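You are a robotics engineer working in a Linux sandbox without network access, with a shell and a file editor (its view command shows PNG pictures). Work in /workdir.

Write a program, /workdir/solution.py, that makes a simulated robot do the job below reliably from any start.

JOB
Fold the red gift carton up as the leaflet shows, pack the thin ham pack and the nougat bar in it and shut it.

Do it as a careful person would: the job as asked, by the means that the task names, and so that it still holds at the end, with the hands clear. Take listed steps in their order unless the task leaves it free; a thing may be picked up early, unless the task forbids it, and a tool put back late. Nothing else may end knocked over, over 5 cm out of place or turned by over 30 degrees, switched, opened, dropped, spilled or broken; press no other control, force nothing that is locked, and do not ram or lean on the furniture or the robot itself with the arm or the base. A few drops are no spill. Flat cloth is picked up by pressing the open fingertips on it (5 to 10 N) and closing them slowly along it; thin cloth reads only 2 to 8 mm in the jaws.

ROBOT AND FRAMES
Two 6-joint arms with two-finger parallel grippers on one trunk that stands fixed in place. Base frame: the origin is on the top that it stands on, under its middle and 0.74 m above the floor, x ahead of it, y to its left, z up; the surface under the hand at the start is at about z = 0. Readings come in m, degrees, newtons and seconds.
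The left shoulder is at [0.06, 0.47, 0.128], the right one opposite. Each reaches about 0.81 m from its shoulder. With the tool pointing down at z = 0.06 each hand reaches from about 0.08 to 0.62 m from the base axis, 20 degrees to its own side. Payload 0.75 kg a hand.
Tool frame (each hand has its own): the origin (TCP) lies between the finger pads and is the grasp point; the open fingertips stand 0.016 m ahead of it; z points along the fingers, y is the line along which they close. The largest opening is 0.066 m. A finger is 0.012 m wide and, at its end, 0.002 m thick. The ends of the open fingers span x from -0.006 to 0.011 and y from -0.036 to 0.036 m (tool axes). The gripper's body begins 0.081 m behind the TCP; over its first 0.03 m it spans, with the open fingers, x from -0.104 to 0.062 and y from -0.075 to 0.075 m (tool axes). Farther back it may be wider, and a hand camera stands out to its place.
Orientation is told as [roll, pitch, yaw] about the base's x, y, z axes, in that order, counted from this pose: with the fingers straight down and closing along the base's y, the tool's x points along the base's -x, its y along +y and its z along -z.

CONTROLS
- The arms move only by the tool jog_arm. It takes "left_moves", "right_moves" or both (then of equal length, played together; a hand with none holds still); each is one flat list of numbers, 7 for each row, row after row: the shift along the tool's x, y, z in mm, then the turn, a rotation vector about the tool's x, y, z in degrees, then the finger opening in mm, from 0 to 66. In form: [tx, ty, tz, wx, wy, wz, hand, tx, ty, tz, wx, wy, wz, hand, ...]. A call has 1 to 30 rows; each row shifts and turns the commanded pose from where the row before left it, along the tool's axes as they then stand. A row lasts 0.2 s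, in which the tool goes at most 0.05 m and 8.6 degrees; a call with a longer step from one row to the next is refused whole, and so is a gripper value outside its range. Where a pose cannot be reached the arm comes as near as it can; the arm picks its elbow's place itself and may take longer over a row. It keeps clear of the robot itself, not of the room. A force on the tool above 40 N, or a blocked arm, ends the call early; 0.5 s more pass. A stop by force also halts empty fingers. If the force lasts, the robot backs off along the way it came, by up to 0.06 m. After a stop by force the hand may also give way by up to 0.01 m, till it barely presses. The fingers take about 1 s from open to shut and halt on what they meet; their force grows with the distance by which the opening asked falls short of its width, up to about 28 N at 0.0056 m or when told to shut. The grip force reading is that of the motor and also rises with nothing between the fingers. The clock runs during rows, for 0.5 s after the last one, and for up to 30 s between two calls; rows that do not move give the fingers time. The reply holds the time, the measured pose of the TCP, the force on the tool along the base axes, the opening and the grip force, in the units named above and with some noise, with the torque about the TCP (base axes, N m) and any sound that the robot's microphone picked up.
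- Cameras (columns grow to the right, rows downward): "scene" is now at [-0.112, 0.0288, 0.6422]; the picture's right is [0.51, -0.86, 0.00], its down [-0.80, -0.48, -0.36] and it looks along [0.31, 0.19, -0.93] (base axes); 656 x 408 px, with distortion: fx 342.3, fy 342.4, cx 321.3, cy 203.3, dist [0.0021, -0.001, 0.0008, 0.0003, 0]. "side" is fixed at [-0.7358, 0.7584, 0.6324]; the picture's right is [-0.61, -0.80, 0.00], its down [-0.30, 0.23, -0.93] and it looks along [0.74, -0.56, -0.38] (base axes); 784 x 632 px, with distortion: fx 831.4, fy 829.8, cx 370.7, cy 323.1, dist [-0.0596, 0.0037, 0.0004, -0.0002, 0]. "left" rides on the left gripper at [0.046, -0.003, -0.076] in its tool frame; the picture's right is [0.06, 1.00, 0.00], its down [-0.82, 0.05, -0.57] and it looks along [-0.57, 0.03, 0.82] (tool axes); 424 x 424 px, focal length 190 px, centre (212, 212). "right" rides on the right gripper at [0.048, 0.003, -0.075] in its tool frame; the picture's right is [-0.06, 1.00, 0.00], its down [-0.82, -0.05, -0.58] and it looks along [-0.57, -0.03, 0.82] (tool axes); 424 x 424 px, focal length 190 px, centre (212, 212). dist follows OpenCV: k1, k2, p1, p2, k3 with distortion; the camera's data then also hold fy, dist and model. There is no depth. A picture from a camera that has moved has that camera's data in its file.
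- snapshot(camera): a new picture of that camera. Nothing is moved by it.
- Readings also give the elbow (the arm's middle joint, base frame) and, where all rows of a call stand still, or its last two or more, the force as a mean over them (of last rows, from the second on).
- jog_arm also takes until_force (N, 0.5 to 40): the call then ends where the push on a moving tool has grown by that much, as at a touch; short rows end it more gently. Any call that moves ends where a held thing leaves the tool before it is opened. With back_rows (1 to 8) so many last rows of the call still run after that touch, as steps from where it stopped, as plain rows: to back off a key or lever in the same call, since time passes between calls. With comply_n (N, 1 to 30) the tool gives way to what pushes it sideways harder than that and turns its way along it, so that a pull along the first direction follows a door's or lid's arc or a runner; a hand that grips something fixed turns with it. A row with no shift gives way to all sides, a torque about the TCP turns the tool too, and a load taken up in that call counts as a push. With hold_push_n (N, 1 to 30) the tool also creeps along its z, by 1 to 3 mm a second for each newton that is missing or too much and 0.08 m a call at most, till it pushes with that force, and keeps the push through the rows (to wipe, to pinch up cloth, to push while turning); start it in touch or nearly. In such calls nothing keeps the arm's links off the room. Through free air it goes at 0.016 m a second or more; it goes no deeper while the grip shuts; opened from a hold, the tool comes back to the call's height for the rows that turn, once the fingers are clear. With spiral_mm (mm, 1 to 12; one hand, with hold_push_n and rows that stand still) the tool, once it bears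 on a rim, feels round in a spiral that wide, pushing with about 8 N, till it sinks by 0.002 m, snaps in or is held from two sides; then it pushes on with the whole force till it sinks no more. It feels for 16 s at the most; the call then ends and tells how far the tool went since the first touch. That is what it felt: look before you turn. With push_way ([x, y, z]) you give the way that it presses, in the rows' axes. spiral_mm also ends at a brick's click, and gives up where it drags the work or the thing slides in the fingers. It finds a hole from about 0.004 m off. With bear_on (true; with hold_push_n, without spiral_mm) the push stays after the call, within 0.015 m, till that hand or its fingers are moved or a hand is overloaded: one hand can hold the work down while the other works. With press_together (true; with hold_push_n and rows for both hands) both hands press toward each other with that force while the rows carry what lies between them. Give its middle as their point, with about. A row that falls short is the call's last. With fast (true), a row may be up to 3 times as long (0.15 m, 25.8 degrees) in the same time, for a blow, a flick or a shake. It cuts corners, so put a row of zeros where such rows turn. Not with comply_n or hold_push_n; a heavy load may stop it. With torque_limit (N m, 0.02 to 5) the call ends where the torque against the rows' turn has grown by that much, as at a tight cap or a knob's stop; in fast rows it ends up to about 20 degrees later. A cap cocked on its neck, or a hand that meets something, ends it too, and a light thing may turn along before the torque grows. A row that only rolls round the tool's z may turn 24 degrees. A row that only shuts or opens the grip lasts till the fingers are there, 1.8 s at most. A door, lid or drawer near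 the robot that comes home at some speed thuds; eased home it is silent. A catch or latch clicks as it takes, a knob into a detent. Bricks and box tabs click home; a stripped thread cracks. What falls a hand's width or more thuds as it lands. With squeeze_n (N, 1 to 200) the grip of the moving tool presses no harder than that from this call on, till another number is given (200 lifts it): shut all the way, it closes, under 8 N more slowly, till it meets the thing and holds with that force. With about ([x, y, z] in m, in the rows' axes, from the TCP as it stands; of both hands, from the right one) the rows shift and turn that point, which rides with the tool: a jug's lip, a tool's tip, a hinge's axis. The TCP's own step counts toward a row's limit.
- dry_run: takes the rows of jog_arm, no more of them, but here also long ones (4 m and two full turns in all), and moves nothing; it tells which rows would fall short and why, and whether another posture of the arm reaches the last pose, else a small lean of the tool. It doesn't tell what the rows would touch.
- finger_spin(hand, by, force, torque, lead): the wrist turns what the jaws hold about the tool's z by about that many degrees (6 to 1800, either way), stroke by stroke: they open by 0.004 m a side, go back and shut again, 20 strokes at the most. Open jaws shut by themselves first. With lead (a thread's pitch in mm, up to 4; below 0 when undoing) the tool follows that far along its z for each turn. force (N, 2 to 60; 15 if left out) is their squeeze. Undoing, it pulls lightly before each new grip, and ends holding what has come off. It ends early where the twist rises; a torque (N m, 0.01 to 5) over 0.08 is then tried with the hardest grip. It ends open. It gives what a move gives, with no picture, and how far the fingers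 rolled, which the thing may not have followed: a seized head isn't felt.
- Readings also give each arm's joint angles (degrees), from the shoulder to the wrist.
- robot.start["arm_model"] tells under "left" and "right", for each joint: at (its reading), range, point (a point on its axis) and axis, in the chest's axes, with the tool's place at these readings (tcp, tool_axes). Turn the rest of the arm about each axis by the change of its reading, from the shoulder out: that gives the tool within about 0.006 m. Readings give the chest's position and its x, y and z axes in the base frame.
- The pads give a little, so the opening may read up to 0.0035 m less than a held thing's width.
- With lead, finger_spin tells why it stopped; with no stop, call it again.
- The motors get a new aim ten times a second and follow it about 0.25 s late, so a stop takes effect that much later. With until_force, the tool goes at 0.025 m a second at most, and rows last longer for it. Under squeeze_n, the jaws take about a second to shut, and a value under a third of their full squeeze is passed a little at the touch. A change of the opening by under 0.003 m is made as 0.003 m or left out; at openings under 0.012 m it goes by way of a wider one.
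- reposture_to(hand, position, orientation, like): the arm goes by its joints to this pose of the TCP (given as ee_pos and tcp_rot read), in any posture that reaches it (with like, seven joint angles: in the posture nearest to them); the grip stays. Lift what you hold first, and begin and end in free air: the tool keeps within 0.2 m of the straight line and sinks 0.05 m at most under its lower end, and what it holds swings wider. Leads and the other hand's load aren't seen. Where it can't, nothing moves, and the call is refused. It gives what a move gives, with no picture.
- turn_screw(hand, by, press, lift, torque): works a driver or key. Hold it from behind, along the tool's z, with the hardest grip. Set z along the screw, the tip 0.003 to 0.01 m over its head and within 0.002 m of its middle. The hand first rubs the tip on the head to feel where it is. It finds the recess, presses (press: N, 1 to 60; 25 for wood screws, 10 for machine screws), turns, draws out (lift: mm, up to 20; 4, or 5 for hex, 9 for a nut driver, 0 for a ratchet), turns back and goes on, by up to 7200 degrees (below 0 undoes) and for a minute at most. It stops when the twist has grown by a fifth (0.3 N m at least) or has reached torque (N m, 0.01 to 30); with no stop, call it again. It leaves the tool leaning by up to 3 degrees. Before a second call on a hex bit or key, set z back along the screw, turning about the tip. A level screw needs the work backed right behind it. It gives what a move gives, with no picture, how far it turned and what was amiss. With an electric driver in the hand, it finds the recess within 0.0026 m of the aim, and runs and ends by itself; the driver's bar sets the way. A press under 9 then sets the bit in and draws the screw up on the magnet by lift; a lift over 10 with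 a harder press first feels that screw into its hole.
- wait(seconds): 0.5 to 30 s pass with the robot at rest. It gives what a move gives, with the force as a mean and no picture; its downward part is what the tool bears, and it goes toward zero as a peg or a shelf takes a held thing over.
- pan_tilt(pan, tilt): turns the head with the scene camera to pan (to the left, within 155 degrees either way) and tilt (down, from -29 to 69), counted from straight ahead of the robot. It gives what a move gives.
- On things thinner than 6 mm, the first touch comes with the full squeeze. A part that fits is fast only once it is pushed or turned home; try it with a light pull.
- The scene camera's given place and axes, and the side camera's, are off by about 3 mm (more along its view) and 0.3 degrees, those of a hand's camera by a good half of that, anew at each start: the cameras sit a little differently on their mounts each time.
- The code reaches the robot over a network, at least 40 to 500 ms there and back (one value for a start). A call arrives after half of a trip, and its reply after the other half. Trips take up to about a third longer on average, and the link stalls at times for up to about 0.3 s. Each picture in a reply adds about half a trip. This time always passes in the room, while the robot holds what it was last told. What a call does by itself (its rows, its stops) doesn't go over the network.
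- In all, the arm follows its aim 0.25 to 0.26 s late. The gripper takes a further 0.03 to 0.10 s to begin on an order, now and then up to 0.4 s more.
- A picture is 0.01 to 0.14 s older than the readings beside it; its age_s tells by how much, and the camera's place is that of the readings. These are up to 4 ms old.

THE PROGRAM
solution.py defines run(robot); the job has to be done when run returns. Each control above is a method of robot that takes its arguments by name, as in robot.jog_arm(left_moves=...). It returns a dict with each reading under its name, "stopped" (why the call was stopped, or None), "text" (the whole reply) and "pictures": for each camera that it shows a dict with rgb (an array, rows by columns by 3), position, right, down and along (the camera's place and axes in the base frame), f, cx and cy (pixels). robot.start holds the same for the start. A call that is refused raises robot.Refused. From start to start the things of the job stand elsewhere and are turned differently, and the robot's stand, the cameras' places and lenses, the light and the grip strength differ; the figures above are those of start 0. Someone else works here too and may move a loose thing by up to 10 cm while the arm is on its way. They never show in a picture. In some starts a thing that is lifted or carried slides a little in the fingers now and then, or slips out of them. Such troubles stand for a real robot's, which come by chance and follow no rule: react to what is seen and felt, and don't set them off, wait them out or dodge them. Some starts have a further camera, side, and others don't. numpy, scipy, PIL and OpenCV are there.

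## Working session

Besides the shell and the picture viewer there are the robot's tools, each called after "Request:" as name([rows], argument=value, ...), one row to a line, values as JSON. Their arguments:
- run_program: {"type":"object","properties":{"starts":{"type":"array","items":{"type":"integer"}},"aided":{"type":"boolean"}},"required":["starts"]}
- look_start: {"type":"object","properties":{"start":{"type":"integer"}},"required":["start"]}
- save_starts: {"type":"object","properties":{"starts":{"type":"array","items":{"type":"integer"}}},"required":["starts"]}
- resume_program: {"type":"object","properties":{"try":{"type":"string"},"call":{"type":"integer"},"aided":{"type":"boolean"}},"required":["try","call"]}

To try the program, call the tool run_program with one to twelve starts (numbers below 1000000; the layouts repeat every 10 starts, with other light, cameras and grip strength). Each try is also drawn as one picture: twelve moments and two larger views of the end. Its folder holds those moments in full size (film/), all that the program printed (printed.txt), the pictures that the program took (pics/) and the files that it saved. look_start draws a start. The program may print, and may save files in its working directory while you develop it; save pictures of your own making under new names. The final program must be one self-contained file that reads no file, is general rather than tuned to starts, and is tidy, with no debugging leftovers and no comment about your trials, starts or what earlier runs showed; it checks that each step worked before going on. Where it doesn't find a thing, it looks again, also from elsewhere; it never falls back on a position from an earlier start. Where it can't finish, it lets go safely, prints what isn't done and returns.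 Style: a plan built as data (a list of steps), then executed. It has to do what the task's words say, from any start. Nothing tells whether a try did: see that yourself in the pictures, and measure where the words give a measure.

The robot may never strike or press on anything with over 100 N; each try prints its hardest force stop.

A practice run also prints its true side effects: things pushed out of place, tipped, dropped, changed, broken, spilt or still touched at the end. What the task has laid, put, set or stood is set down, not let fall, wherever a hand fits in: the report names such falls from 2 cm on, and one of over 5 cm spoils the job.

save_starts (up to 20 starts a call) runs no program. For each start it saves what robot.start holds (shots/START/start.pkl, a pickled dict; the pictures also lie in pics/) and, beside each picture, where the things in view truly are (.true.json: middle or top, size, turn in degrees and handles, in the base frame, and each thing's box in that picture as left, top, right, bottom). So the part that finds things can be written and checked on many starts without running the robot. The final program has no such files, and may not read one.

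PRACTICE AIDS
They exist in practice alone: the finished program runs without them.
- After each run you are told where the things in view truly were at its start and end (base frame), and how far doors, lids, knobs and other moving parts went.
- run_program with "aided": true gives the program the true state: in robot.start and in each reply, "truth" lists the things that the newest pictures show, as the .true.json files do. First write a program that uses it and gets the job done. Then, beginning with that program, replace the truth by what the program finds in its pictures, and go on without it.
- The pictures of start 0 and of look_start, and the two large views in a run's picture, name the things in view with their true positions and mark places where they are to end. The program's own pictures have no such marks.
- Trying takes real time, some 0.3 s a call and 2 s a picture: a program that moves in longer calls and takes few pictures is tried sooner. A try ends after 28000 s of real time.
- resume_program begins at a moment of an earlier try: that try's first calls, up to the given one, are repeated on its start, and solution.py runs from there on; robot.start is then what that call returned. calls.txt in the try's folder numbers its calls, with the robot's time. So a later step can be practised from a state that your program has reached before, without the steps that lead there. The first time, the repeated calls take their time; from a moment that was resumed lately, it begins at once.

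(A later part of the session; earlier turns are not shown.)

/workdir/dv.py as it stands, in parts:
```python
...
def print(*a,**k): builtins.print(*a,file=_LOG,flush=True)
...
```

```bash
cd /workdir && sed -n 1,360p src/e_fold.py; sed -n 455,480p src/e_fold.py
```

```text
# ---------------------------------------------------------------- holding the carton down
#
# From here on points are in the carton's frame, with +x on each hand's own side.

FRONT, BACK, OUT, IN = (0, -1, 0), (0, 1, 0), (1, 0, 0), (-1, 0, 0)


@dataclass(frozen=True, eq=False)
class Hold:
    """Fingertips bearing on the carton: the tool's axes, and the way from free air to the spot."""
    axes: object
    path: tuple
    inward: float = 0.0
    force: float = 24.0
    gap: float = 0.0
    on_floor: bool = True


ON_BACK_WALL = Hold(aim(0, 42, 10), ((20, 50, 80), (-5, 70, 45), (-5, 70, 13), (-5, 70, 3)), on_floor=False)
ON_FLOOR = Hold(aim(0, 35, 65), ((30, 10, 90), (15, 10, 55), (15, 10, 13), (15, 10, 3)))
ON_MIDDLE = Hold(aim(90, 23, -72), ((120, -50, 100), (10, -12, 75), (10, 11, 13), (10, 12, 3)), force=21)
BEFORE_LID = replace(ON_MIDDLE, path=((120, -50, 100), (25, -12, 75), (25, 19, 13), (25, 20, 3)))
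ON_FLAT_END = Hold(aim(0, 35, 0), ((150, -10, 100), (136, 5, 70), (136, 5, 13), (136, 5, 3)))
ON_FLOOR_END = Hold(aim(0, 47, 0), ((110, -30, 100), (74, 0, 80), (74, 0, 13), (74, 0, 3)))
ON_END_WALL = Hold(aim(0, 62, 0), ((130, -40, 100), (75, -5, 70), (75, -5, 59)), 7)
# With the end wall's outer edge between the jaws, no finger can stray into the way of a wing.
ON_END_EDGE = Hold(aim(-90, 62, 0), ((135, -30, 95), (102, -15, 59), (82, -15, 56), (81.5, -15, 51)), 2, gap=12)
REST = To((200, -45, 115), aim(0, 50, 0), OPEN, free=True)


def release(cell, hand):
    spot, cell.holds[hand] = cell.holds[hand], None
    if spot:
        tip, _ = cell.pose(hand)
        cell.move(hand, To(push=SLACK), To(tip + (0, 0, 12), speed=60), *(To(point) for point in spot.path[-3::-1]))


def rest(cell, hand):
    release(cell, hand)
    cell.settle(hand, REST)


def hold(cell, hand, spot, attempt=0, look=True):
    """Hold the carton down with one hand, and see where that has left it."""
    if cell.holds[OTHER[hand]]:
        rest(cell, OTHER[hand])
    if cell.holds[hand] is not spot:
        release(cell, hand)
        cell.settle(hand, To(spot.path[0], spot.axes, 2 * spot.gap, free=True))
        if look:
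            cell.look()
        shift = cell.frame[hand].T @ (on_table(WORK_PLACE) - cell.origin)
        astray = look and spot is ON_MIDDLE and np.linalg.norm(shift) > 35
        if astray:
            cell.park(OTHER[hand])
        cell.holds[hand], point, force = spot, np.array(spot.path[-1], float), spot.force - 3 * (attempt % 2)
        cell.move(hand, *(To(point) for point in spot.path[1:-1]), To(point, gap=spot.gap, speed=40))
        if astray:
            cell.move(hand, To(push=(0, 0, -DRAG_FORCE)))
            drag(cell, hand, point, point + shift)
        cell.move(hand, To(point + astray * shift, push=(-spot.inward, 0, -force)), To(seconds=0.4),
                  To(push=(-spot.inward, 0, 4 - force)))
    if look:
        cell.look()
        if np.linalg.norm(cell.pose(hand)[0] - spot.path[-1]) > 14:
            raise Failed("the holding hand is off its spot")


def check_fold(cell, hinge, low, high, angles, cameras=(SCENE,)):
    """See that a hinge stands between two angles; `angles` are those it may have come to."""
    shape = cell.look({hinge: angles}, cameras)
    if not low <= shape[hinge] <= high:
        cell.folds.update({key: shape[key] for key in cell.folds}, back=shape["back"] + shape["floor"])
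        raise Failed(f"the {hinge} stands at {shape[hinge]:.0f} degrees")


# ---------------------------------------------------------------- the long walls
#
# Card springs back by about two fifths of its fold, so each fold is taken well past its
# angle and held there for some seconds.

def crease_back_hinge(cell, attempt, hand):
    """With the back wall held down, lift all that lies before it by the blank's front edge.

    No finger gets under flat card, so the finger pushes on the edge and lifts it by friction.
    The crease then keeps that edge off the table.
    """
    def lifted(angle, inward, upward, **pace):
        push = (0, inward * cos(angle) + upward * sin(angle), upward * cos(angle) - inward * sin(angle))
        return To((30, 43.5 - 140 * cos(angle), 1.5 + 140 * sin(angle)), jaw=FRONT, push=push, **pace)

    extra = 2 * attempt
    if not cell.folds:
        slide_blank(cell, attempt)
        cell.use_carton_frame()
    cell.move(hand, To((60, -120, 130), aim(0, 10, -90), 40, free=True))
    hold(cell, OTHER[hand], ON_BACK_WALL, attempt)
    cell.move(hand, To((30, -106, 40), jaw=FRONT), To((30, -106, 10), jaw=FRONT),
              To((30, -106, 0), jaw=FRONT, speed=40), To(push=(0, 0, -5), seconds=0.4),
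              To((30, -96.5, 0), jaw=FRONT, push=(0, 17 + extra, -5), seconds=1))
    cell.move(hand, To(seconds=0.6), lifted(2, 14 + extra, 0.5, seconds=0.6),
              *(lifted(angle, force + extra, up, speed=25)
                for angle, force, up in ((8, 13, 1.5), (16, 13, 2), (24, 12, 2), (31, 12, 2))))
    cell.pause(4)
    cell.move(hand, lifted(18, 3, 0, speed=60), To((30, -112, 40), jaw=FRONT, push=SLACK))
    cell.folds["back"] = 11
    check_fold(cell, "floor", 7, 25, range(0, 26, 3))


def raise_front_wall(cell, attempt, hand):
    """Put a finger under the lifted front wall, press the floor down, and fold the wall over."""
    def behind(angle, **way):
        return To((45, -43.5 - 42 * cos(angle), 1.5 + 42 * sin(angle)), jaw=FRONT, **way)

    if attempt:
        cell.move(hand, To((60, -130, 130), aim(0, 32, -90), 56, free=True))
        hold(cell, OTHER[hand], ON_BACK_WALL, attempt, look=False)
    cell.move(hand, To((45, -112, 30), aim(0, 32, -90), 56, jaw=FRONT), To((45, -112, 9), jaw=FRONT),
              To((45, -84, 8), jaw=FRONT, speed=50))
    hold(cell, OTHER[hand], ON_FLOOR, attempt, look=False)
    cell.folds["front"] = max(17, cell.folds.get("front", 0))
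    cell.look()
    cell.move(hand, *(behind(angle - 3, gap=gap, push=(0, 5 * sin(angle), 5 * cos(angle)), speed=35)
                      for angle, gap in ((30, 50), (45, 40), (60, 32), (75, 28), (90, 28), (105, 28), (120, 28),
                                         (134, 28), (148, 28))))
    cell.pause(9)
    cell.move(hand, *(behind(angle, push=SLACK, speed=70) for angle in (120, 100, 75)), To((45, -60, 90), jaw=FRONT),
              To((110, -20, 120)))
    rest(cell, hand)
    cell.folds["front"] = 85
    check_fold(cell, "front", 50, 100, range(5, 86, 10))


def raise_back_wall(cell, attempt, hand):
    """Take the lid's side edge between the jaws and swing it over, with the back wall."""
    def caged(angle, x=55, gap=34, speed=80):
        return To((x, 43.5 + 152 * cos(angle - 1), 1.5 + 152 * sin(angle - 1)),
                  aim(min(angle - 90, (angle - 90) / 4), 60, 0), gap, jaw=(0, sin(angle), -cos(angle)), speed=speed)

    holder = OTHER[hand]
    hold(cell, holder, ON_MIDDLE, attempt)
    start = cell.shape["back"] + 0.6 * cell.shape["lid"]
    cell.move(hand, replace(caged(max(start + 6, 24), 150), free=True), caged(start - 1, 110, 40),
              caged(start - 1, 55, 40, 60))
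    if start < 40:
        cell.move(hand, *(caged(angle) for angle in range(25, 86, 10)))
        cell.pause(3)
        cell.move(hand, *(caged(angle, speed=100) for angle in (70, 55, 42)))
        start = 42
    hold(cell, holder, ON_FLAT_END, attempt, look=False)
    cell.move(hand, *(caged(angle) for angle in np.linspace(start + 12, 154, 11)))
    cell.pause(9)
    cell.move(hand, *(caged(angle, speed=100) for angle in (135, 120, 105, 92, 82)), caged(82, 140))
    rest(cell, hand)
    cell.folds.update(back=84, lid=8)
    check_fold(cell, "back", 75, 95, range(4, 100, 8))


# ---------------------------------------------------------------- the ends

def fold_ear(cell, attempt, hand, wall):
    """Sweep an ear in and pinch it against its wall, from where it springs back to square."""
    way = 1 if wall == "front" else -1

    def at(x, depth, z, lean=54, jaw=(0, way, 0), **pace):
        return To((x, way * (depth - 43.5 - z * cos(84)), z), aim(0, lean, 0), jaw=jaw, **pace)

    hold(cell, OTHER[hand], ON_MIDDLE, attempt)
    cell.move(hand, at(150, -22, 50, gap=48, free=True), at(112, -20, 15), at(112, -6, 15, speed=60),
              at(111, 8, 15, speed=40), at(104, 21, 15, speed=40), at(92, 29, 16, speed=50))
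    cell.move(hand, at(78, 29, 19, 57, gap=40, speed=50), at(66, 24, 24, 60, gap=28, seconds=0.6),
              at(62, 17, 24, 60, gap=19, seconds=0.6), at(61, 6.5, 24, 60, None, gap=14, seconds=0.6))
    cell.pause(2.7)
    cell.move(hand, at(64, 25, 24, 60, gap=28, seconds=0.8), at(85, 25, 24, 60, gap=34, speed=60),
              at(125, 22, 24, 60, gap=44), at(175, 22, 50, 55))
    rest(cell, hand)
    cell.folds[f"{hand} {wall} ear"] = 89
    check_fold(cell, f"{hand} {wall} ear", 55, 125, range(-1, 90, 15))


def lift_end_flap(cell, attempt, hand):
    """Lift an end flap by friction on its edge, so that it keeps a gap for a finger.

    The wall top lies between two hinges, and the one that gives first takes all further
    bending. That has to be the outer wall's, so the push on the edge eases early.
    """
    def lifted(wall, flap, inward, upward, speed=30):
        push = turn(y=-flap) @ (-inward - extra * (inward > 0), 0, upward)
        edge = 85.6 + 56.4 * cos(wall) + 55 * cos(flap), -18, 1.5 + 56.4 * sin(wall) + 55 * sin(flap)
        return To(edge, jaw=OUT, push=push, speed=speed)

    extra = 1.3 * attempt
    hold(cell, OTHER[hand], ON_MIDDLE, attempt)
    cell.move(hand, To((225, -18, 80), tilt(-90, 10, 0), 40, jaw=OUT, free=True), To((207, -18, 10), jaw=OUT),
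              To((207, -18, 0), jaw=OUT, speed=40), To(push=(0, 0, -5), seconds=0.4),
              To((197, -18, 0), jaw=OUT, push=(-12 - extra, 0, -5), seconds=1))
    cell.move(hand, To(seconds=0.6), lifted(0, 3, 10, 0.5), lifted(0, 12, 8.5, 1), lifted(3, 27, 6, 1.5),
              lifted(4, 43, 5, 1.5), lifted(4, 58, 4, 1.5))
    cell.pause(2.5)
    cell.move(hand, lifted(4, 32, 0, 0, 40), To((212, -18, 27), jaw=OUT), To((260, -18, 60), jaw=OUT))
    cell.folds[f"{hand} wall top"] = 18
    check_fold(cell, f"{hand} wall top", 10, 50, range(0, 41, 6))


def close_end(cell, attempt, hand, spot):
    """Raise an outer wall, roll the inner wall over the ears, and press it till its tab clicks."""
    def outer(radius, angle, lean=None, gap=None, speed=60, **way):
        return To((85.6 + radius * cos(angle), 0, 1.5 + radius * sin(angle)), lean and tilt(-90, *lean), gap,
                  jaw=OUT, speed=speed, **way)

    def inner(radius, angle, jaw, lean=None, gap=None, **way):
        return To((79 - radius * sin(angle), 0, 54.6 + radius * cos(angle)), lean and tilt(-90, *lean), gap,
                  jaw=jaw, **way)

    def flatten_wall_top():
        """One finger stands the wall up, so that the other's side can press on its top."""
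        def below(radius, angle, **way):
            return To((85.6 + radius * cos(angle), 23, 1.5 + radius * sin(angle)), jaw=OUT, speed=40, **way)

        def on_top(lean, inward, force, seconds=1):
            return To((72, -23, 58), aim(-45, lean, 0), None, (-inward, 0, -force), IN, seconds=seconds)

        cell.move(hand, To((190, 23, 70), aim(-45, 70, 0), OPEN, jaw=OUT, free=True), To((160, 23, 24), jaw=OUT),
                  below(48, 26), below(44, 45), below(38, 68), below(33, 85, push=(-3, 0, 0)))
        cell.move(hand, on_top(70, 4, 2), on_top(70, 3, 10), on_top(65, 2, 12), on_top(65, 2, 24), To(seconds=5))
        cell.move(hand, on_top(70, 3, 4), below(36, 85, push=SLACK), outer(40, 86, (50, 8), 56, speed=40),
                  outer(40, 86, (30, 16), 50, speed=40))

    hold(cell, OTHER[hand], spot, attempt)
    clicks, panels = cell.clicks, [f"{hand} {panel}" for panel in ("outer wall", "wall top", "inner wall")]
    if cell.folds.get(panels[2]):       # rolled before, and sprung half open
        flatten_wall_top()
    else:
        cell.move(hand, To((235, 0, 60), tilt(-90, 34, 0), 50, jaw=OUT, free=True), To((215, 0, 25), jaw=OUT),
                  To((212, 0, 7), jaw=OUT), To((186, 0, 6), jaw=OUT, speed=40))
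        cell.move(hand, outer(94, 12, speed=40), outer(88, 28), outer(88, 45, (34, 10), 40),
                  outer(88, 62, (32, 12), 34), outer(88, 80, (30, 12), 30), inner(34, 20, OUT, speed=60))
        cell.move(hand, inner(34, 50, OUT, speed=40), inner(34, 85, OUT, (25, 14), 26, speed=30),
                  inner(34, 85, OUT, gap=0, seconds=0.8))
        cell.move(hand, inner(35, 70, None, (3, 16), speed=60), inner(35, 70, IN, gap=62, seconds=1.8),
                  inner(35, 76, IN, (24, 16), speed=60))
    cell.folds.update(zip(panels, (50, 55, 36)))
    cell.move(hand, inner(35, 90, IN, (24, 16), 49, seconds=0.8))
    if cell.held_back(hand) > 10:
        raise Failed("the end wall isn't between the jaws")
    cell.move(hand, inner(37, 112, IN, (16, 18), 46, speed=30), inner(41, 135, IN, (8, 18), 40, speed=30),
              inner(44, 155, IN, (5, 20), 29, push=(-2, 0, -3), speed=30))
    cell.make_up(hand)
    cell.move(hand, To((82.3, 0, 16), tilt(-90, 3, 20), 0, SLACK, seconds=1.6))
    cell.move(hand, To(seconds=0.4), squeeze_n=12)
    cell.move(hand, To((82.3, 0, 7), push=(0, 0, -19), seconds=1.6), To(seconds=0.6))
    cell.move(hand, To(push=SLACK), To(gap=28, seconds=0.8), squeeze_n=FIRM)
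    cell.move(hand, To((82.3, -20, 80), speed=60), To((130, -50, 100)))
    rest(cell, hand)
    cell.folds.update(dict.fromkeys(panels, 90))
    check_fold(cell, panels[0], 78, 100, range(0, 91, 10))
    if cell.clicks == clicks:
        cell.move(hand, To((130, -40, 100), aim(0, 62, 0), 0, free=True), To((74, -5, 70)), To((74, -5, 59), speed=40),
                  To(push=(0, 0, -20), seconds=1))
        cell.move(hand, To(push=SLACK), To((76, -5, 75), speed=60), To((130, -40, 100)))
        rest(cell, hand)
    if cell.clicks == clicks and attempt < 2:
        raise Failed(f"the {hand} end hasn't clicked home")
    cell.folds.update(front=88, back=88)
    cell.locked.update(panels, ("front", "back", f"{hand} front ear", f"{hand} back ear"))


# ---------------------------------------------------------------- the lid

READY_TO_SHUT = (-80, 98), (-38, 50)    # the lid's and the flap's angles: as bent, and as they then rest


def on_lid(lid, along, above=0.0):
    """(y, z) of a point on the lid, or `above` its outside, for the lid's angle from upright."""
    return np.array([44 - along * sin(lid) + above * cos(lid), 54.5 + along * cos(lid) + above * sin(lid)])


def on_tuck(lid, tuck, along, above=0.0):
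    return on_lid(lid, 83.8) + on_lid(lid + tuck, along, above) - on_lid(0, 0)


def lid_lean(cell):
    return cell.shape["back"] + cell.shape["lid"] - 90


def bend_lid(cell, attempt, hand, bent, rests, spot=ON_MIDDLE, out=35):
    """Take the tuck flap by its side and hold the lid and the flap at the angles `bent`,
    from where they spring back to `rests`."""
    def at(lid, tuck, along=14, **way):
        return To((25 + sin(out) * (along - 14), *on_tuck(lid, tuck, along)), rolled(lid + tuck, out), **way)

    def sweep(start, end):
        count = int(np.abs(np.subtract(end, start)).max() / 10) + 2
        return [at(*angles, speed=80) for angles in np.linspace(start, end, count)[1:]]

    hold(cell, OTHER[hand], spot, attempt)
    start, sprung = (lid_lean(cell), cell.shape["tuck"]), np.add(rests, 0.15 * np.subtract(bent, rests))
    cell.move(hand, To((150, 10, 160)), at(*start, 70, gap=40, free=True), at(*start, speed=80), To(gap=0, seconds=1.2))
    if cell.shape["back"] < 85:     # draw the back wall up first, till its ear catches in the end wall
        cell.move(hand, *sweep(start, (22, start[1])))
        start = 22, start[1]
    cell.move(hand, *sweep(start, bent))
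    cell.make_up(hand)
    cell.pause(4.2)
    cell.move(hand, To(push=SLACK), *sweep(bent, sprung), To(gap=40, seconds=1), at(*sprung, 70), To((150, 20, 190)))
    rest(cell, hand)
    cell.folds.update(lid=rests[0], tuck=rests[1])
    check_fold(cell, "lid", rests[0] - 20, rests[0] + 12, range(-58, 18, 10))
    check_fold(cell, "tuck", rests[1] - 20, rests[1] + 25, range(0, 81, 10))


def fold_wing(cell, attempt, hand):
    """Sweep a wing in and pinch it against the lid, from where it springs back to square.

    The sweep draws the lid upright, where the holding hand's body stops it.
    """
    def at(x, depth, push=SLACK, jaw=FRONT, lid=None, **pace):
        point = on_lid(lean if lid is None else lid, 43, -depth)
        return To((x, *point), rolled(lean, 68), jaw=jaw, push=turn(x=lean) @ push, **pace)

    hold(cell, OTHER[hand], BEFORE_LID, attempt)
    lean = lid_lean(cell)
    cell.move(hand, at(170, -10, gap=48, free=True), at(150, -25), at(109, -23))
    cell.move(hand, at(109, -8, speed=60), at(108, 12, (0, -4, 0), lid=2, speed=40),
              at(100, 26, (-2, -3, 0), lid=3, speed=40), at(84, 33, (-3, -1, 0), lid=2, speed=50))
    cell.move(hand, at(68, 31, (-3, 1, 0), lid=lean / 2, speed=50), at(56, 24, (-2, 2, 0), speed=50),
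              at(52, 15, speed=50), at(51, 4.5, jaw=None, gap=13, seconds=0.8))
    cell.pause(4.7)
    cell.move(hand, at(56, 22, gap=44, seconds=0.8), at(135, 22))
    rest(cell, hand)
    cell.folds[f"{hand} wing"] = 95
    check_fold(cell, f"{hand} wing", 75, 130, range(5, 96, 15))


# ---------------------------------------------------------------- packing and shutting

PLAY = 11       # how far from the middle the goods may lie and leave room for the wings
OPEN_HAND = 65  # how far from the carton's walls the open hand can go down


def pick_upright(cell, goods, attempt):
    """Take a thing with the fingers straight down, after moving it to where there is room for that."""
    for moves in range(4):
        place = locate(cell, goods)
        hand, front = hand_for(place), -cell.frame[RIGHT][:, 1]
        x, y, _ = cell.to_frame(hand, on_table(place), np.eye(3))[0]
        if np.linalg.norm(np.maximum(np.abs([x, y]) - (87, 45), 0)) < OPEN_HAND:
            draw_goods(cell, goods, front * min(y + 140, 80), leaning(hand, on_table(place), azimuth(front)))
            continue
        spot = spare_place(cell, goods)
        hand, lean = pick(cell, goods, 0 if moves else attempt)
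        if not lean:
            return hand
        set_down(cell, hand, lean, goods, spot)
    raise Failed(f"the {goods.name} can't be taken from above")


def offset_of(cell, hand, goods, top, across):
    cell.folds.update(lid=91, tuck=89)
    check_fold(cell, "lid", 82, 100, range(1, 92, 10), ALL_CAMERAS)
    check_fold(cell, "tuck", 75, 105, range(9, 90, 20), ALL_CAMERAS)
```

```bash
cd /workdir && grep -H "left the tool" runs/0[6-9]*/printed.txt | cut -c1-200; echo; sed -n 1,3p runs/088_start164/calls.txt | cut -c1-300; grep -n "left the tool" runs/088_start16[478]/calls.txt | cut -c1-250
```

```text
runs/085_start147/printed.txt:Attempt 1 to pack the nougat failed: a move ended early (stopped in row 24 (right hand): the held thing left the tool).
runs/085_start151/printed.txt:Attempt 1 to pack the ham failed: a move ended early (stopped in row 8 (left hand): the held thing left the tool).
runs/085_start151/printed.txt:Attempt 1 to pack the nougat failed: a move ended early (stopped in row 1 (right hand): the held thing left the tool).
runs/088_start164/printed.txt:Attempt 1 to pack the nougat failed: a move ended early (stopped in row 8 (right hand): the held thing left the tool).
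runs/088_start167/printed.txt:Attempt 1 to pack the ham failed: a move ended early (stopped in row 7 (left hand): the held thing left the tool).
runs/088_start168/printed.txt:Attempt 1 to pack the ham failed: a move ended early (stopped in row 2 (left hand): the held thing left the tool).

1 1.6 s pan_tilt
2 2.4 s reposture_to
3 3.2 s reposture_to
```

```bash
cd /workdir && cat > /tmp/unused.py <<'E'
import ast,collections
src=open('solution.py').read(); t=ast.parse(src)
uses=collections.Counter()
for n in ast.walk(t):
    if isinstance(n,ast.Name) and isinstance(n.ctx,ast.Load): uses[n.id]+=1
    if isinstance(n,ast.Attribute): uses[n.attr]+=1
for n in t.body:
    names=[]
    if isinstance(n,(ast.FunctionDef,ast.ClassDef)):
        names=[n.name]
        if isinstance(n,ast.ClassDef): names+=[m.name for m in n.body if isinstance(m,ast.FunctionDef)]
    elif isinstance(n,ast.Assign): names=[x.id for tg in n.targets for x in ast.walk(tg) if isinstance(x,ast.Name)]
    elif isinstance(n,(ast.Import,ast.ImportFrom)): names=[(a.asname or a.name) for a in n.names]
    for x in names:
        if not uses[x] and not x.startswith('__'): print('unused',x)
for f in ast.walk(t):
    if isinstance(f,ast.FunctionDef):
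        st={x.id for x in ast.walk(f) if isinstance(x,ast.Name) and isinstance(x.ctx,ast.Store)}|{a.arg for a in f.args.args}
        ld={x.id for x in ast.walk(f) if isinstance(x,ast.Name) and isinstance(x.ctx,ast.Load)}
        for x in st-ld-{'_','self'}: print(f.name,'local unused',x)
E
python /tmp/unused.py; grep -n -i "truth\|open(\|debug\|trial\|start [0-9]\|imwrite\|time.sleep" solution.py
```

```text
unused run
find_blank local unused attempt
slide_blank local unused attempt
634:        trial, found = changed(steps), []
636:            picture = corrected(picture, trial)
637:            points = np.concatenate(faces(trial, picture, RIMS))[chosen, 0]
```

```bash
cd /workdir && grep -H "left the tool" runs/0[5-9]*/log.txt | grep -i "pack\|aside\|Attempt" | cut -c1-200 | head -40
```

```text
runs/051_start3/log.txt:      !! 1217.6 jog_arm pack:1360 stopped in row 8 (left hand): the held thing left the tool; the commanded pose is now the measured one | stopped
runs/051_start3/log.txt:Attempt 1 to pack the ham failed: a move ended early (stopped in row 8 (left hand): the held thing left the tool).
runs/054_start31/log.txt:      !! 198.2 jog_arm put_aside:947 stopped in row 14 (left hand): the held thing left the tool; the commanded pose is now the measured one | stopped
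runs/054_start31/log.txt:Attempt 1 to put the ham pack aside failed: a move ended early (stopped in row 14 (left hand): the held thing left the tool).
runs/054_start36/log.txt:      !! 1009.5 jog_arm pack:1383 stopped in row 1 (left hand): the held thing left the tool; the commanded pose is now the measured one | stopped
runs/054_start36/log.txt:Attempt 1 to pack the ham failed: a move ended early (stopped in row 1 (left hand): the held thing left the tool).
runs/075_start100/log.txt:      !! 149.0 jog_arm pick:967<put_aside:1006 stopped in row 2 (right hand): the held thing left the tool; the commanded pose is now the measured one | stopped
runs/075_start100/log.txt:Attempt 1 to put the nougat bar aside failed: a move ended early (stopped in row 2 (right hand): the held thing left the tool).
runs/079_start121/log.txt:      !! 135.2 jog_arm set_down:1003<put_aside:1019 stopped in row 7 (right hand): the held thing left the tool; the commanded pose is now the measured one | stopped
runs/079_start121/log.txt:Attempt 1 to put the nougat bar aside failed: a move ended early (stopped in row 7 (right hand): the held thing left the tool).
runs/079_start121/log.txt:      !! 1105.2 jog_arm pack:1491 stopped in row 13 (left hand): the held thing left the tool; the commanded pose is now the measured one | stopped
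runs/079_start121/log.txt:Attempt 1 to pack the ham failed: a move ended early (stopped in row 13 (left hand): the held thing left the tool).
runs/079_start125/log.txt:      !! 164.0 jog_arm set_down:1003<put_aside:1019 stopped in row 6 (left hand): the held thing left the tool; the commanded pose is now the measured one | stopped
runs/079_start125/log.txt:Attempt 1 to put the ham pack aside failed: a move ended early (stopped in row 6 (left hand): the held thing left the tool).
runs/087_start161/log.txt:      !! 1016.1 jog_arm pack:1536 stopped in row 10 (left hand): the held thing left the tool; the commanded pose is now the measured one | stopped
runs/087_start161/log.txt:Attempt 1 to pack the ham failed: a move ended early (stopped in row 10 (left hand): the held thing left the tool).
```

Request:
run_program(starts=[1176,2177,3178,4179,5180,6181,7182,8183,9186,10187,11188,12189])

```text
start 1176: the program ran to its end; ended at 1131 s after 465 calls; force stops 0; side effects: none; picture: runs/089_start1176/film.png
truly, at the start (base frame, m): red gift carton middle [0.283, 0.25, 0.002], turned -109.0 degrees; thin ham pack middle [0.204, 0.546, 0.009], turned -33.0 degrees; red gift carton inside top [0.287, 0.249, 0.003], turned -109.0 degrees; nougat bar middle [0.314, -0.084, 0.008], turned -78.0 degrees; red gift carton right inner wall middle [0.227, 0.088, 0.002], turned to -0.0 degrees (shut 90.0, open 0.0); red gift carton right wall top middle [0.237, 0.116, 0.002], turned to -0.0 degrees (shut 90.0, open 0.0); red gift carton right back ear middle [0.315, 0.133, 0.002], turned to 0.0 degrees (shut 90.0, open 0.0); red gift carton right outer wall middle [0.246, 0.144, 0.002], turned to -0.0 degrees (shut 90.0, open 0.0); red gift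 carton right lid wing middle [0.383, 0.117, 0.002], turned to 0.0 degrees (shut 90.0, open 0.0); red gift carton right front ear middle [0.185, 0.177, 0.002], turned to -0.0 degrees (shut 90.0, open 0.0); red gift carton left inner wall middle [0.339, 0.412, 0.002], turned to -0.0 degrees (shut 90.0, open 0.0); red gift carton left wall top middle [0.329, 0.385, 0.002], turned to -0.0 degrees (shut 90.0, open 0.0); red gift carton left outer wall middle [0.32, 0.357, 0.002], turned to -0.0 degrees (shut 90.0, open 0.0); red gift carton left back ear middle [0.38, 0.324, 0.002], turned to 0.0 degrees (shut 90.0, open 0.0); red gift carton left front ear middle [0.251, 0.368, 0.002], turned to -0.0 degrees (shut 90.0, open 0.0); red gift carton back wall middle [0.349, 0.228, 0.002], turned to -0.0 degrees (shut 90.0, open 0.0)
truly, at the end (base frame, m): red gift carton middle [0.301, -0.011, 0.002], turned -85.0 degrees; thin ham pack middle [0.305, -0.007, 0.012], turned -86.0 degrees; red gift carton inside top [0.305, -0.011, 0.003], turned -85.0 degrees; nougat bar middle [0.303, -0.012, 0.028], turned -85.0 degrees; barrel lid middle [0.31, -0.355, 0.014], turned -90.0 degrees; round nozzle middle [0.215, -0.388, 0.029], turned -90.0 degrees; sealing ring middle [0.31, -0.44, 0.005], turned -90.0 degrees; star nozzle middle [0.215, -0.453, 0.029], turned -90.0 degrees; nozzle block middle [0.215, -0.483, 0.027], turned -90.0 degrees; nozzle holder middle [0.312, -0.522, 0.016], turned -80.0 degrees; flat nozzle middle [0.215, -0.518, 0.029], turned -90.0 degrees; red gift carton right wall top middle [0.308, -0.094, 0.054], turned to 93.5 degrees (shut 90.0, open 0.0); red gift carton right outer wall middle [0.309, -0.097, 0.028], turned to 89.5 degrees (shut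 90.0, open 0.0); red gift carton right front ear middle [0.283, -0.096, 0.027], turned to 89.3 degrees (shut 90.0, open 0.0); red gift carton right inner wall middle [0.308, -0.09, 0.028], turned to 85.7 degrees (shut 90.0, open 0.0); red gift carton right back ear middle [0.333, -0.092, 0.026], turned to 89.3 degrees (shut 90.0, open 0.0)
truly, parts that move: red gift carton right inner wall turns from 90 (shut) to 0 (open) degrees: -0 at the start, -0 to 109 on the way, 85.7 at the end; red gift carton right wall top turns from 90 (shut) to 0 (open) degrees: -0 at the start, -0 to 95.3 on the way, 93.5 at the end; red gift carton right back ear turns from 90 (shut) to 0 (open) degrees: 0 at the start, -1.1 to 154.4 on the way, 89.3 at the end; red gift carton right outer wall turns from 90 (shut) to 0 (open) degrees: -0 at the start, -0 to 90.5 on the way, 89.5 at the end; red gift carton right lid wing turns from 90 (shut) to 0 (open) degrees: 0 at the start, 0 to 161.9 on the way, 94.6 at the end; red gift carton right front ear turns from 90 (shut) to 0 (open) degrees: -0 at the start, -20.2 to 154.9 on the way, 89.3 at the end; red gift carton left inner wall turns from 90 (shut) to 0 (open) degrees: -0 at the start, -0 to 109.7 on the way, 85.7 at the end; red gift carton left wall top turns from 90 (shut) to 0 (open) degrees: -0 at the start, -0 to 99.2 on the way, 93.5 at the end
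The carton is folded, packed and shut.

start 2177: the program ran to its end; ended at 1124 s after 460 calls; force stops 0; side effects: none; picture: runs/089_start2177/film.png
truly, at the start (base frame, m): red gift carton middle [0.333, 0.192, 0.002], turned -67.0 degrees; thin ham pack middle [0.123, 0.2, 0.009], turned -159.0 degrees; red gift carton inside top [0.336, 0.194, 0.003], turned -67.0 degrees; nougat bar middle [0.215, -0.08, 0.008], turned 19.0 degrees; barrel lid middle [0.31, -0.405, 0.014], turned -90.0 degrees; sealing ring middle [0.31, -0.49, 0.005], turned -90.0 degrees; nozzle holder middle [0.312, -0.572, 0.016], turned -80.0 degrees; round nozzle middle [0.215, -0.437, 0.029], turned -90.0 degrees; star nozzle middle [0.215, -0.502, 0.029], turned -90.0 degrees; nozzle block middle [0.215, -0.532, 0.027], turned -90.0 degrees; flat nozzle middle [0.215, -0.567, 0.029], turned -90.0 degrees; red gift carton left inner wall middle [0.265, 0.35, 0.002], turned to -0.0 degrees (shut 90.0, open 0.0); red gift carton left wall top middle [0.276, 0.323, 0.002], turned to -0.0 degrees (shut 90.0, open 0.0); red gift carton left back ear middle [0.355, 0.312, 0.002], turned to 0.0 degrees (shut 90.0, open 0.0); red gift carton left lid wing middle [0.423, 0.332, 0.002], turned to 0.0 degrees (shut 90.0, open 0.0); red gift carton left outer wall middle [0.288, 0.295, 0.002], turned to -0.0 degrees (shut 90.0, open 0.0)
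truly, at the end (base frame, m): red gift carton middle [0.304, -0.016, 0.002], turned -88.0 degrees; thin ham pack middle [0.307, -0.011, 0.012], turned -88.0 degrees; red gift carton inside top [0.308, -0.016, 0.003], turned -88.0 degrees; nougat bar middle [0.307, -0.016, 0.028], turned 92.0 degrees; barrel lid middle [0.31, -0.405, 0.014], turned -90.0 degrees; round nozzle middle [0.215, -0.437, 0.029], turned -90.0 degrees; sealing ring middle [0.31, -0.49, 0.005], turned -90.0 degrees; star nozzle middle [0.215, -0.502, 0.029], turned -90.0 degrees; red gift carton right wall top middle [0.307, -0.099, 0.054], turned to 93.8 degrees (shut 90.0, open 0.0); nozzle block middle [0.215, -0.532, 0.027], turned -90.0 degrees; red gift carton right outer wall middle [0.307, -0.102, 0.028], turned to 89.5 degrees (shut 90.0, open 0.0); red gift carton right back ear middle [0.331, -0.098, 0.026], turned to 89.3 degrees (shut 90.0, open 0.0); red gift carton right front ear middle [0.281, -0.1, 0.027], turned to 89.3 degrees (shut 90.0, open 0.0); red gift carton right inner wall middle [0.307, -0.095, 0.028], turned to 85.4 degrees (shut 90.0, open 0.0); red gift carton right lid wing middle [0.308, -0.091, 0.034], turned to 89.8 degrees (shut 90.0, open 0.0); nozzle holder middle [0.312, -0.572, 0.016], turned -80.0 degrees
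truly, parts that move: red gift carton left inner wall turns from 90 (shut) to 0 (open) degrees: -0 at the start, -0 to 106.8 on the way, 85.3 at the end; red gift carton left wall top turns from 90 (shut) to 0 (open) degrees: -0 at the start, -0 to 99.1 on the way, 93.9 at the end; red gift carton left back ear turns from 90 (shut) to 0 (open) degrees: 0 at the start, -4.2 to 158.5 on the way, 89.3 at the end; red gift carton left lid wing turns from 90 (shut) to 0 (open) degrees: 0 at the start, -0.1 to 162.1 on the way, 90.2 at the end; red gift carton left outer wall turns from 90 (shut) to 0 (open) degrees: -0 at the start, -0.2 to 90.5 on the way, 89.5 at the end; red gift carton left front ear turns from 90 (shut) to 0 (open) degrees: -0 at the start, -20.8 to 158.2 on the way, 89.3 at the end; red gift carton back wall turns from 90 (shut) to 0 (open) degrees: -0 at the start, -0 to 91.5 on the way, 91.4 at the end; red gift carton front wall turns from 90 (shut) to 0 (open) degrees: 0 at the start, 0 to 143.6 on the way, 89 at the end
The carton is folded, packed and shut.

start 3178: the program ran to its end; ended at 1199 s after 464 calls; force stops 0; side effects: none; picture: runs/089_start3178/film.png
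truly, at the start (base frame, m): red gift carton middle [0.207, 0.173, 0.002], turned -80.0 degrees; thin ham pack middle [0.275, 0.418, 0.009], turned -148.0 degrees; red gift carton inside top [0.211, 0.174, 0.003], turned -80.0 degrees; nougat bar middle [0.198, -0.099, 0.008], turned 151.0 degrees; barrel lid middle [0.31, -0.505, 0.014], turned -90.0 degrees; sealing ring middle [0.31, -0.59, 0.005], turned -90.0 degrees; round nozzle middle [0.215, -0.537, 0.029], turned -90.0 degrees; star nozzle middle [0.215, -0.602, 0.029], turned -90.0 degrees; nozzle holder middle [0.312, -0.672, 0.016], turned -80.0 degrees; nozzle block middle [0.215, -0.632, 0.027], turned -90.0 degrees; flat nozzle middle [0.215, -0.667, 0.029], turned -90.0 degrees; red gift carton left back ear middle [0.257, 0.285, 0.002], turned to 0.0 degrees (shut 90.0, open 0.0); red gift carton left lid wing middle [0.327, 0.29, 0.002], turned to 0.0 degrees (shut 90.0, open 0.0); red gift carton left inner wall middle [0.177, 0.342, 0.002], turned to -0.0 degrees (shut 90.0, open 0.0); red gift carton left wall top middle [0.182, 0.313, 0.002], turned to -0.0 degrees (shut 90.0, open 0.0); red gift carton left outer wall middle [0.187, 0.284, 0.002], turned to -0.0 degrees (shut 90.0, open 0.0)
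truly, at the end (base frame, m): red gift carton middle [0.305, -0.011, 0.002], turned -86.0 degrees; thin ham pack middle [0.309, -0.017, 0.012], turned 93.0 degrees; nougat bar middle [0.308, -0.01, 0.028], turned 93.0 degrees; barrel lid middle [0.31, -0.505, 0.014], turned -90.0 degrees; round nozzle middle [0.215, -0.537, 0.029], turned -90.0 degrees; red gift carton right wall top middle [0.311, -0.094, 0.054], turned to 93.1 degrees (shut 90.0, open 0.0); red gift carton right outer wall middle [0.311, -0.097, 0.028], turned to 89.5 degrees (shut 90.0, open 0.0); red gift carton right front ear middle [0.285, -0.095, 0.027], turned to 89.3 degrees (shut 90.0, open 0.0); red gift carton right inner wall middle [0.311, -0.09, 0.028], turned to 86.2 degrees (shut 90.0, open 0.0); red gift carton right back ear middle [0.335, -0.092, 0.026], turned to 89.3 degrees (shut 90.0, open 0.0); red gift carton right lid wing middle [0.312, -0.084, 0.034], turned to 95.0 degrees (shut 90.0, open 0.0); red gift carton left wall top middle [0.3, 0.071, 0.054], turned to 93.8 degrees (shut 90.0, open 0.0); sealing ring middle [0.31, -0.59, 0.005], turned -90.0 degrees; red gift carton left outer wall middle [0.3, 0.075, 0.028], turned to 89.5 degrees (shut 90.0, open 0.0); red gift carton left back ear middle [0.324, 0.073, 0.026], turned to 89.3 degrees (shut 90.0, open 0.0); star nozzle middle [0.215, -0.602, 0.029], turned -90.0 degrees
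truly, parts that move: red gift carton left back ear turns from 90 (shut) to 0 (open) degrees: 0 at the start, -4.5 to 157.5 on the way, 89.3 at the end; red gift carton left lid wing turns from 90 (shut) to 0 (open) degrees: 0 at the start, 0 to 158.7 on the way, 92.7 at the end; red gift carton left inner wall turns from 90 (shut) to 0 (open) degrees: -0 at the start, -0 to 107.9 on the way, 85.4 at the end; red gift carton left wall top turns from 90 (shut) to 0 (open) degrees: -0 at the start, -0.3 to 99.3 on the way, 93.8 at the end; red gift carton left outer wall turns from 90 (shut) to 0 (open) degrees: -0 at the start, -0.1 to 90.6 on the way, 89.5 at the end; red gift carton lid turns from 90 (shut) to 0 (open) degrees: -0 at the start, -65.8 to 91.5 on the way, 91.5 at the end; red gift carton back wall turns from 90 (shut) to 0 (open) degrees: -0 at the start, -0 to 91.5 on the way, 91.4 at the end; red gift carton tuck flap turns from 90 (shut) to 0 (open) degrees: -0 at the start, -5 to 111.7 on the way, 88 at the end
The carton is folded, packed and shut.

start 4179: the program ran to its end; ended at 1343 s after 540 calls; force stops 0; side effects: none; picture: runs/089_start4179/film.png
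truly, at the start (base frame, m): red gift carton middle [0.306, 0.18, 0.002], turned 121.0 degrees; thin ham pack middle [0.32, 0.498, 0.009], turned 95.0 degrees; red gift carton inside top [0.302, 0.178, 0.003], turned 121.0 degrees; nougat bar middle [0.31, -0.115, 0.008], turned -114.0 degrees; red gift carton left back ear middle [0.299, 0.059, 0.002], turned to 0.0 degrees (shut 90.0, open 0.0); red gift carton left lid wing middle [0.235, 0.029, 0.002], turned to 0.0 degrees (shut 90.0, open 0.0); red gift carton left wall top middle [0.379, 0.058, 0.002], turned to -0.0 degrees (shut 90.0, open 0.0); red gift carton left outer wall middle [0.364, 0.084, 0.002], turned to -0.0 degrees (shut 90.0, open 0.0); red gift carton left inner wall middle [0.394, 0.033, 0.002], turned to -0.0 degrees (shut 90.0, open 0.0); red gift carton lid middle [0.187, 0.109, 0.002], turned to -0.0 degrees (shut 90.0, open 0.0); red gift carton back wall middle [0.246, 0.144, 0.002], turned to -0.0 degrees (shut 90.0, open 0.0); red gift carton tuck flap middle [0.132, 0.076, 0.002], turned to -0.0 degrees (shut 90.0, open 0.0); red gift carton left front ear middle [0.416, 0.129, 0.002], turned to -0.0 degrees (shut 90.0, open 0.0); red gift carton right front ear middle [0.313, 0.302, 0.002], turned to -0.0 degrees (shut 90.0, open 0.0); red gift carton front wall middle [0.366, 0.216, 0.002], turned to 0.0 degrees (shut 90.0, open 0.0); red gift carton right inner wall middle [0.218, 0.327, 0.002], turned to -0.0 degrees (shut 90.0, open 0.0)
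truly, at the end (base frame, m): red gift carton middle [0.301, -0.02, 0.002], turned -86.0 degrees; thin ham pack middle [0.304, -0.014, 0.012], turned -86.0 degrees; red gift carton inside top [0.305, -0.02, 0.003], turned -86.0 degrees; nougat bar middle [0.304, -0.02, 0.028], turned -86.0 degrees; barrel lid middle [0.31, -0.405, 0.014], turned -90.0 degrees; round nozzle middle [0.215, -0.438, 0.029], turned -90.0 degrees; sealing ring middle [0.31, -0.49, 0.005], turned -90.0 degrees; star nozzle middle [0.215, -0.503, 0.029], turned -90.0 degrees; red gift carton right wall top middle [0.307, -0.103, 0.054], turned to 93.2 degrees (shut 90.0, open 0.0); red gift carton right outer wall middle [0.307, -0.106, 0.028], turned to 89.5 degrees (shut 90.0, open 0.0); nozzle block middle [0.215, -0.533, 0.027], turned -90.0 degrees; red gift carton right front ear middle [0.282, -0.104, 0.027], turned to 89.3 degrees (shut 90.0, open 0.0); red gift carton right back ear middle [0.331, -0.101, 0.026], turned to 89.3 degrees (shut 90.0, open 0.0); red gift carton right inner wall middle [0.307, -0.099, 0.028], turned to 86.1 degrees (shut 90.0, open 0.0); red gift carton right lid wing middle [0.308, -0.094, 0.034], turned to 90.0 degrees (shut 90.0, open 0.0); nozzle holder middle [0.312, -0.572, 0.016], turned -80.0 degrees
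truly, parts that move: red gift carton left back ear turns from 90 (shut) to 0 (open) degrees: 0 at the start, -4 to 154.6 on the way, 89.3 at the end; red gift carton left lid wing turns from 90 (shut) to 0 (open) degrees: 0 at the start, -0.1 to 162.9 on the way, 91.4 at the end; red gift carton left wall top turns from 90 (shut) to 0 (open) degrees: -0 at the start, -0.1 to 99.3 on the way, 93.5 at the end; red gift carton left outer wall turns from 90 (shut) to 0 (open) degrees: -0 at the start, -0.2 to 90.5 on the way, 89.5 at the end; red gift carton left inner wall turns from 90 (shut) to 0 (open) degrees: -0 at the start, -0 to 108.2 on the way, 85.7 at the end; red gift carton lid turns from 90 (shut) to 0 (open) degrees: -0 at the start, -75.1 to 91.5 on the way, 91.5 at the end; red gift carton back wall turns from 90 (shut) to 0 (open) degrees: -0 at the start, -0.1 to 91.5 on the way, 91.4 at the end; red gift carton tuck flap turns from 90 (shut) to 0 (open) degrees: -0 at the start, -2.9 to 116.1 on the way, 88 at the end
Attempt 1 to put the nougat bar aside failed: the nougat bar has been moved.
Attempt 1 to slide the blank between the arms failed: a move ended early (out of reach).
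Attempt 1 to lift the right end flap failed: the right wall top stands at 1 degrees.
The carton is folded, packed and shut.

start 5180: the program ran to its end; ended at 1247 s after 452 calls; force stops 0; side effects: none; picture: runs/089_start5180/film.png
truly, at the start (base frame, m): red gift carton middle [0.316, 0.006, 0.002], turned -80.0 degrees; thin ham pack middle [0.217, 0.285, 0.009], turned -9.0 degrees; red gift carton inside top [0.32, 0.006, 0.003], turned -80.0 degrees; nougat bar middle [0.104, -0.055, 0.008], turned 67.0 degrees; red gift carton right outer wall middle [0.336, -0.105, 0.002], turned to -0.0 degrees (shut 90.0, open 0.0); red gift carton right wall top middle [0.341, -0.135, 0.002], turned to -0.0 degrees (shut 90.0, open 0.0); red gift carton right back ear middle [0.401, -0.082, 0.002], turned to 0.0 degrees (shut 90.0, open 0.0); red gift carton right front ear middle [0.267, -0.106, 0.002], turned to -0.0 degrees (shut 90.0, open 0.0); red gift carton right inner wall middle [0.346, -0.163, 0.002], turned to -0.0 degrees (shut 90.0, open 0.0); red gift carton left inner wall middle [0.286, 0.174, 0.002], turned to -0.0 degrees (shut 90.0, open 0.0); red gift carton left back ear middle [0.365, 0.117, 0.002], turned to 0.0 degrees (shut 90.0, open 0.0); red gift carton left wall top middle [0.291, 0.146, 0.002], turned to -0.0 degrees (shut 90.0, open 0.0); red gift carton left lid wing middle [0.435, 0.122, 0.002], turned to 0.0 degrees (shut 90.0, open 0.0); red gift carton back wall middle [0.385, 0.018, 0.002], turned to -0.0 degrees (shut 90.0, open 0.0); red gift carton left outer wall middle [0.296, 0.116, 0.002], turned to -0.0 degrees (shut 90.0, open 0.0); red gift carton front wall middle [0.247, -0.007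, 0.002], turned to 0.0 degrees (shut 90.0, open 0.0)
truly, at the end (base frame, m): red gift carton middle [0.314, -0.011, 0.002], turned -88.0 degrees; thin ham pack middle [0.316, -0.006, 0.012], turned -90.0 degrees; red gift carton inside top [0.318, -0.011, 0.003], turned -88.0 degrees; nougat bar middle [0.317, -0.009, 0.028], turned 91.0 degrees; barrel lid middle [0.31, -0.455, 0.014], turned -90.0 degrees; round nozzle middle [0.215, -0.488, 0.029], turned -90.0 degrees; sealing ring middle [0.31, -0.54, 0.005], turned -90.0 degrees; star nozzle middle [0.215, -0.553, 0.029], turned -90.0 degrees; red gift carton right wall top middle [0.316, -0.094, 0.054], turned to 93.9 degrees (shut 90.0, open 0.0); red gift carton right outer wall middle [0.316, -0.097, 0.028], turned to 89.5 degrees (shut 90.0, open 0.0); red gift carton right front ear middle [0.29, -0.094, 0.027], turned to 89.3 degrees (shut 90.0, open 0.0); red gift carton right back ear middle [0.34, -0.093, 0.026], turned to 89.3 degrees (shut 90.0, open 0.0); red gift carton right inner wall middle [0.316, -0.09, 0.028], turned to 85.3 degrees (shut 90.0, open 0.0); red gift carton left wall top middle [0.311, 0.072, 0.054], turned to 93.8 degrees (shut 90.0, open 0.0); red gift carton right lid wing middle [0.317, -0.084, 0.034], turned to 93.1 degrees (shut 90.0, open 0.0); red gift carton left outer wall middle [0.311, 0.075, 0.028], turned to 89.5 degrees (shut 90.0, open 0.0)
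truly, parts that move: red gift carton right outer wall turns from 90 (shut) to 0 (open) degrees: -0 at the start, -0 to 90.5 on the way, 89.5 at the end; red gift carton right wall top turns from 90 (shut) to 0 (open) degrees: -0 at the start, -0.1 to 94.8 on the way, 93.9 at the end; red gift carton right back ear turns from 90 (shut) to 0 (open) degrees: 0 at the start, -1.1 to 153.5 on the way, 89.3 at the end; red gift carton right front ear turns from 90 (shut) to 0 (open) degrees: -0 at the start, -22.5 to 158.5 on the way, 89.3 at the end; red gift carton right inner wall turns from 90 (shut) to 0 (open) degrees: -0 at the start, -0.8 to 109.6 on the way, 85.3 at the end; red gift carton left inner wall turns from 90 (shut) to 0 (open) degrees: -0 at the start, -0 to 109 on the way, 85.5 at the end; red gift carton left back ear turns from 90 (shut) to 0 (open) degrees: 0 at the start, -4.1 to 153.8 on the way, 89.3 at the end; red gift carton left wall top turns from 90 (shut) to 0 (open) degrees: -0 at the start, -0 to 99.1 on the way, 93.8 at the end
The carton is folded, packed and shut.

start 6181: the program ran to its end; ended at 1182 s after 475 calls; force stops 0; side effects: none; picture: runs/089_start6181/film.png
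truly, at the start (base frame, m): red gift carton middle [0.255, 0.159, 0.002], turned -147.0 degrees; thin ham pack middle [0.17, 0.354, 0.009], turned -167.0 degrees; red gift carton inside top [0.257, 0.156, 0.003], turned -147.0 degrees; nougat bar middle [0.089, -0.177, 0.008], turned 37.0 degrees; red gift carton right lid wing middle [0.252, -0.008, 0.002], turned to 0.0 degrees (shut 90.0, open 0.0); red gift carton lid middle [0.331, 0.043, 0.002], turned to -0.0 degrees (shut 90.0, open 0.0); red gift carton tuck flap middle [0.366, -0.011, 0.002], turned to -0.0 degrees (shut 90.0, open 0.0); red gift carton right back ear middle [0.208, 0.046, 0.002], turned to 0.0 degrees (shut 90.0, open 0.0); red gift carton back wall middle [0.293, 0.1, 0.002], turned to -0.0 degrees (shut 90.0, open 0.0); red gift carton left lid wing middle [0.408, 0.094, 0.002], turned to 0.0 degrees (shut 90.0, open 0.0); red gift carton right outer wall middle [0.161, 0.097, 0.002], turned to -0.0 degrees (shut 90.0, open 0.0); red gift carton right wall top middle [0.136, 0.081, 0.002], turned to -0.0 degrees (shut 90.0, open 0.0); red gift carton left back ear middle [0.377, 0.157, 0.002], turned to 0.0 degrees (shut 90.0, open 0.0); red gift carton right inner wall middle [0.111, 0.065, 0.002], turned to -0.0 degrees (shut 90.0, open 0.0); red gift carton left front ear middle [0.302, 0.271, 0.002], turned to -0.0 degrees (shut 90.0, open 0.0); red gift carton right front ear middle [0.133, 0.161, 0.002], turned to -0.0 degrees (shut 90.0, open 0.0)
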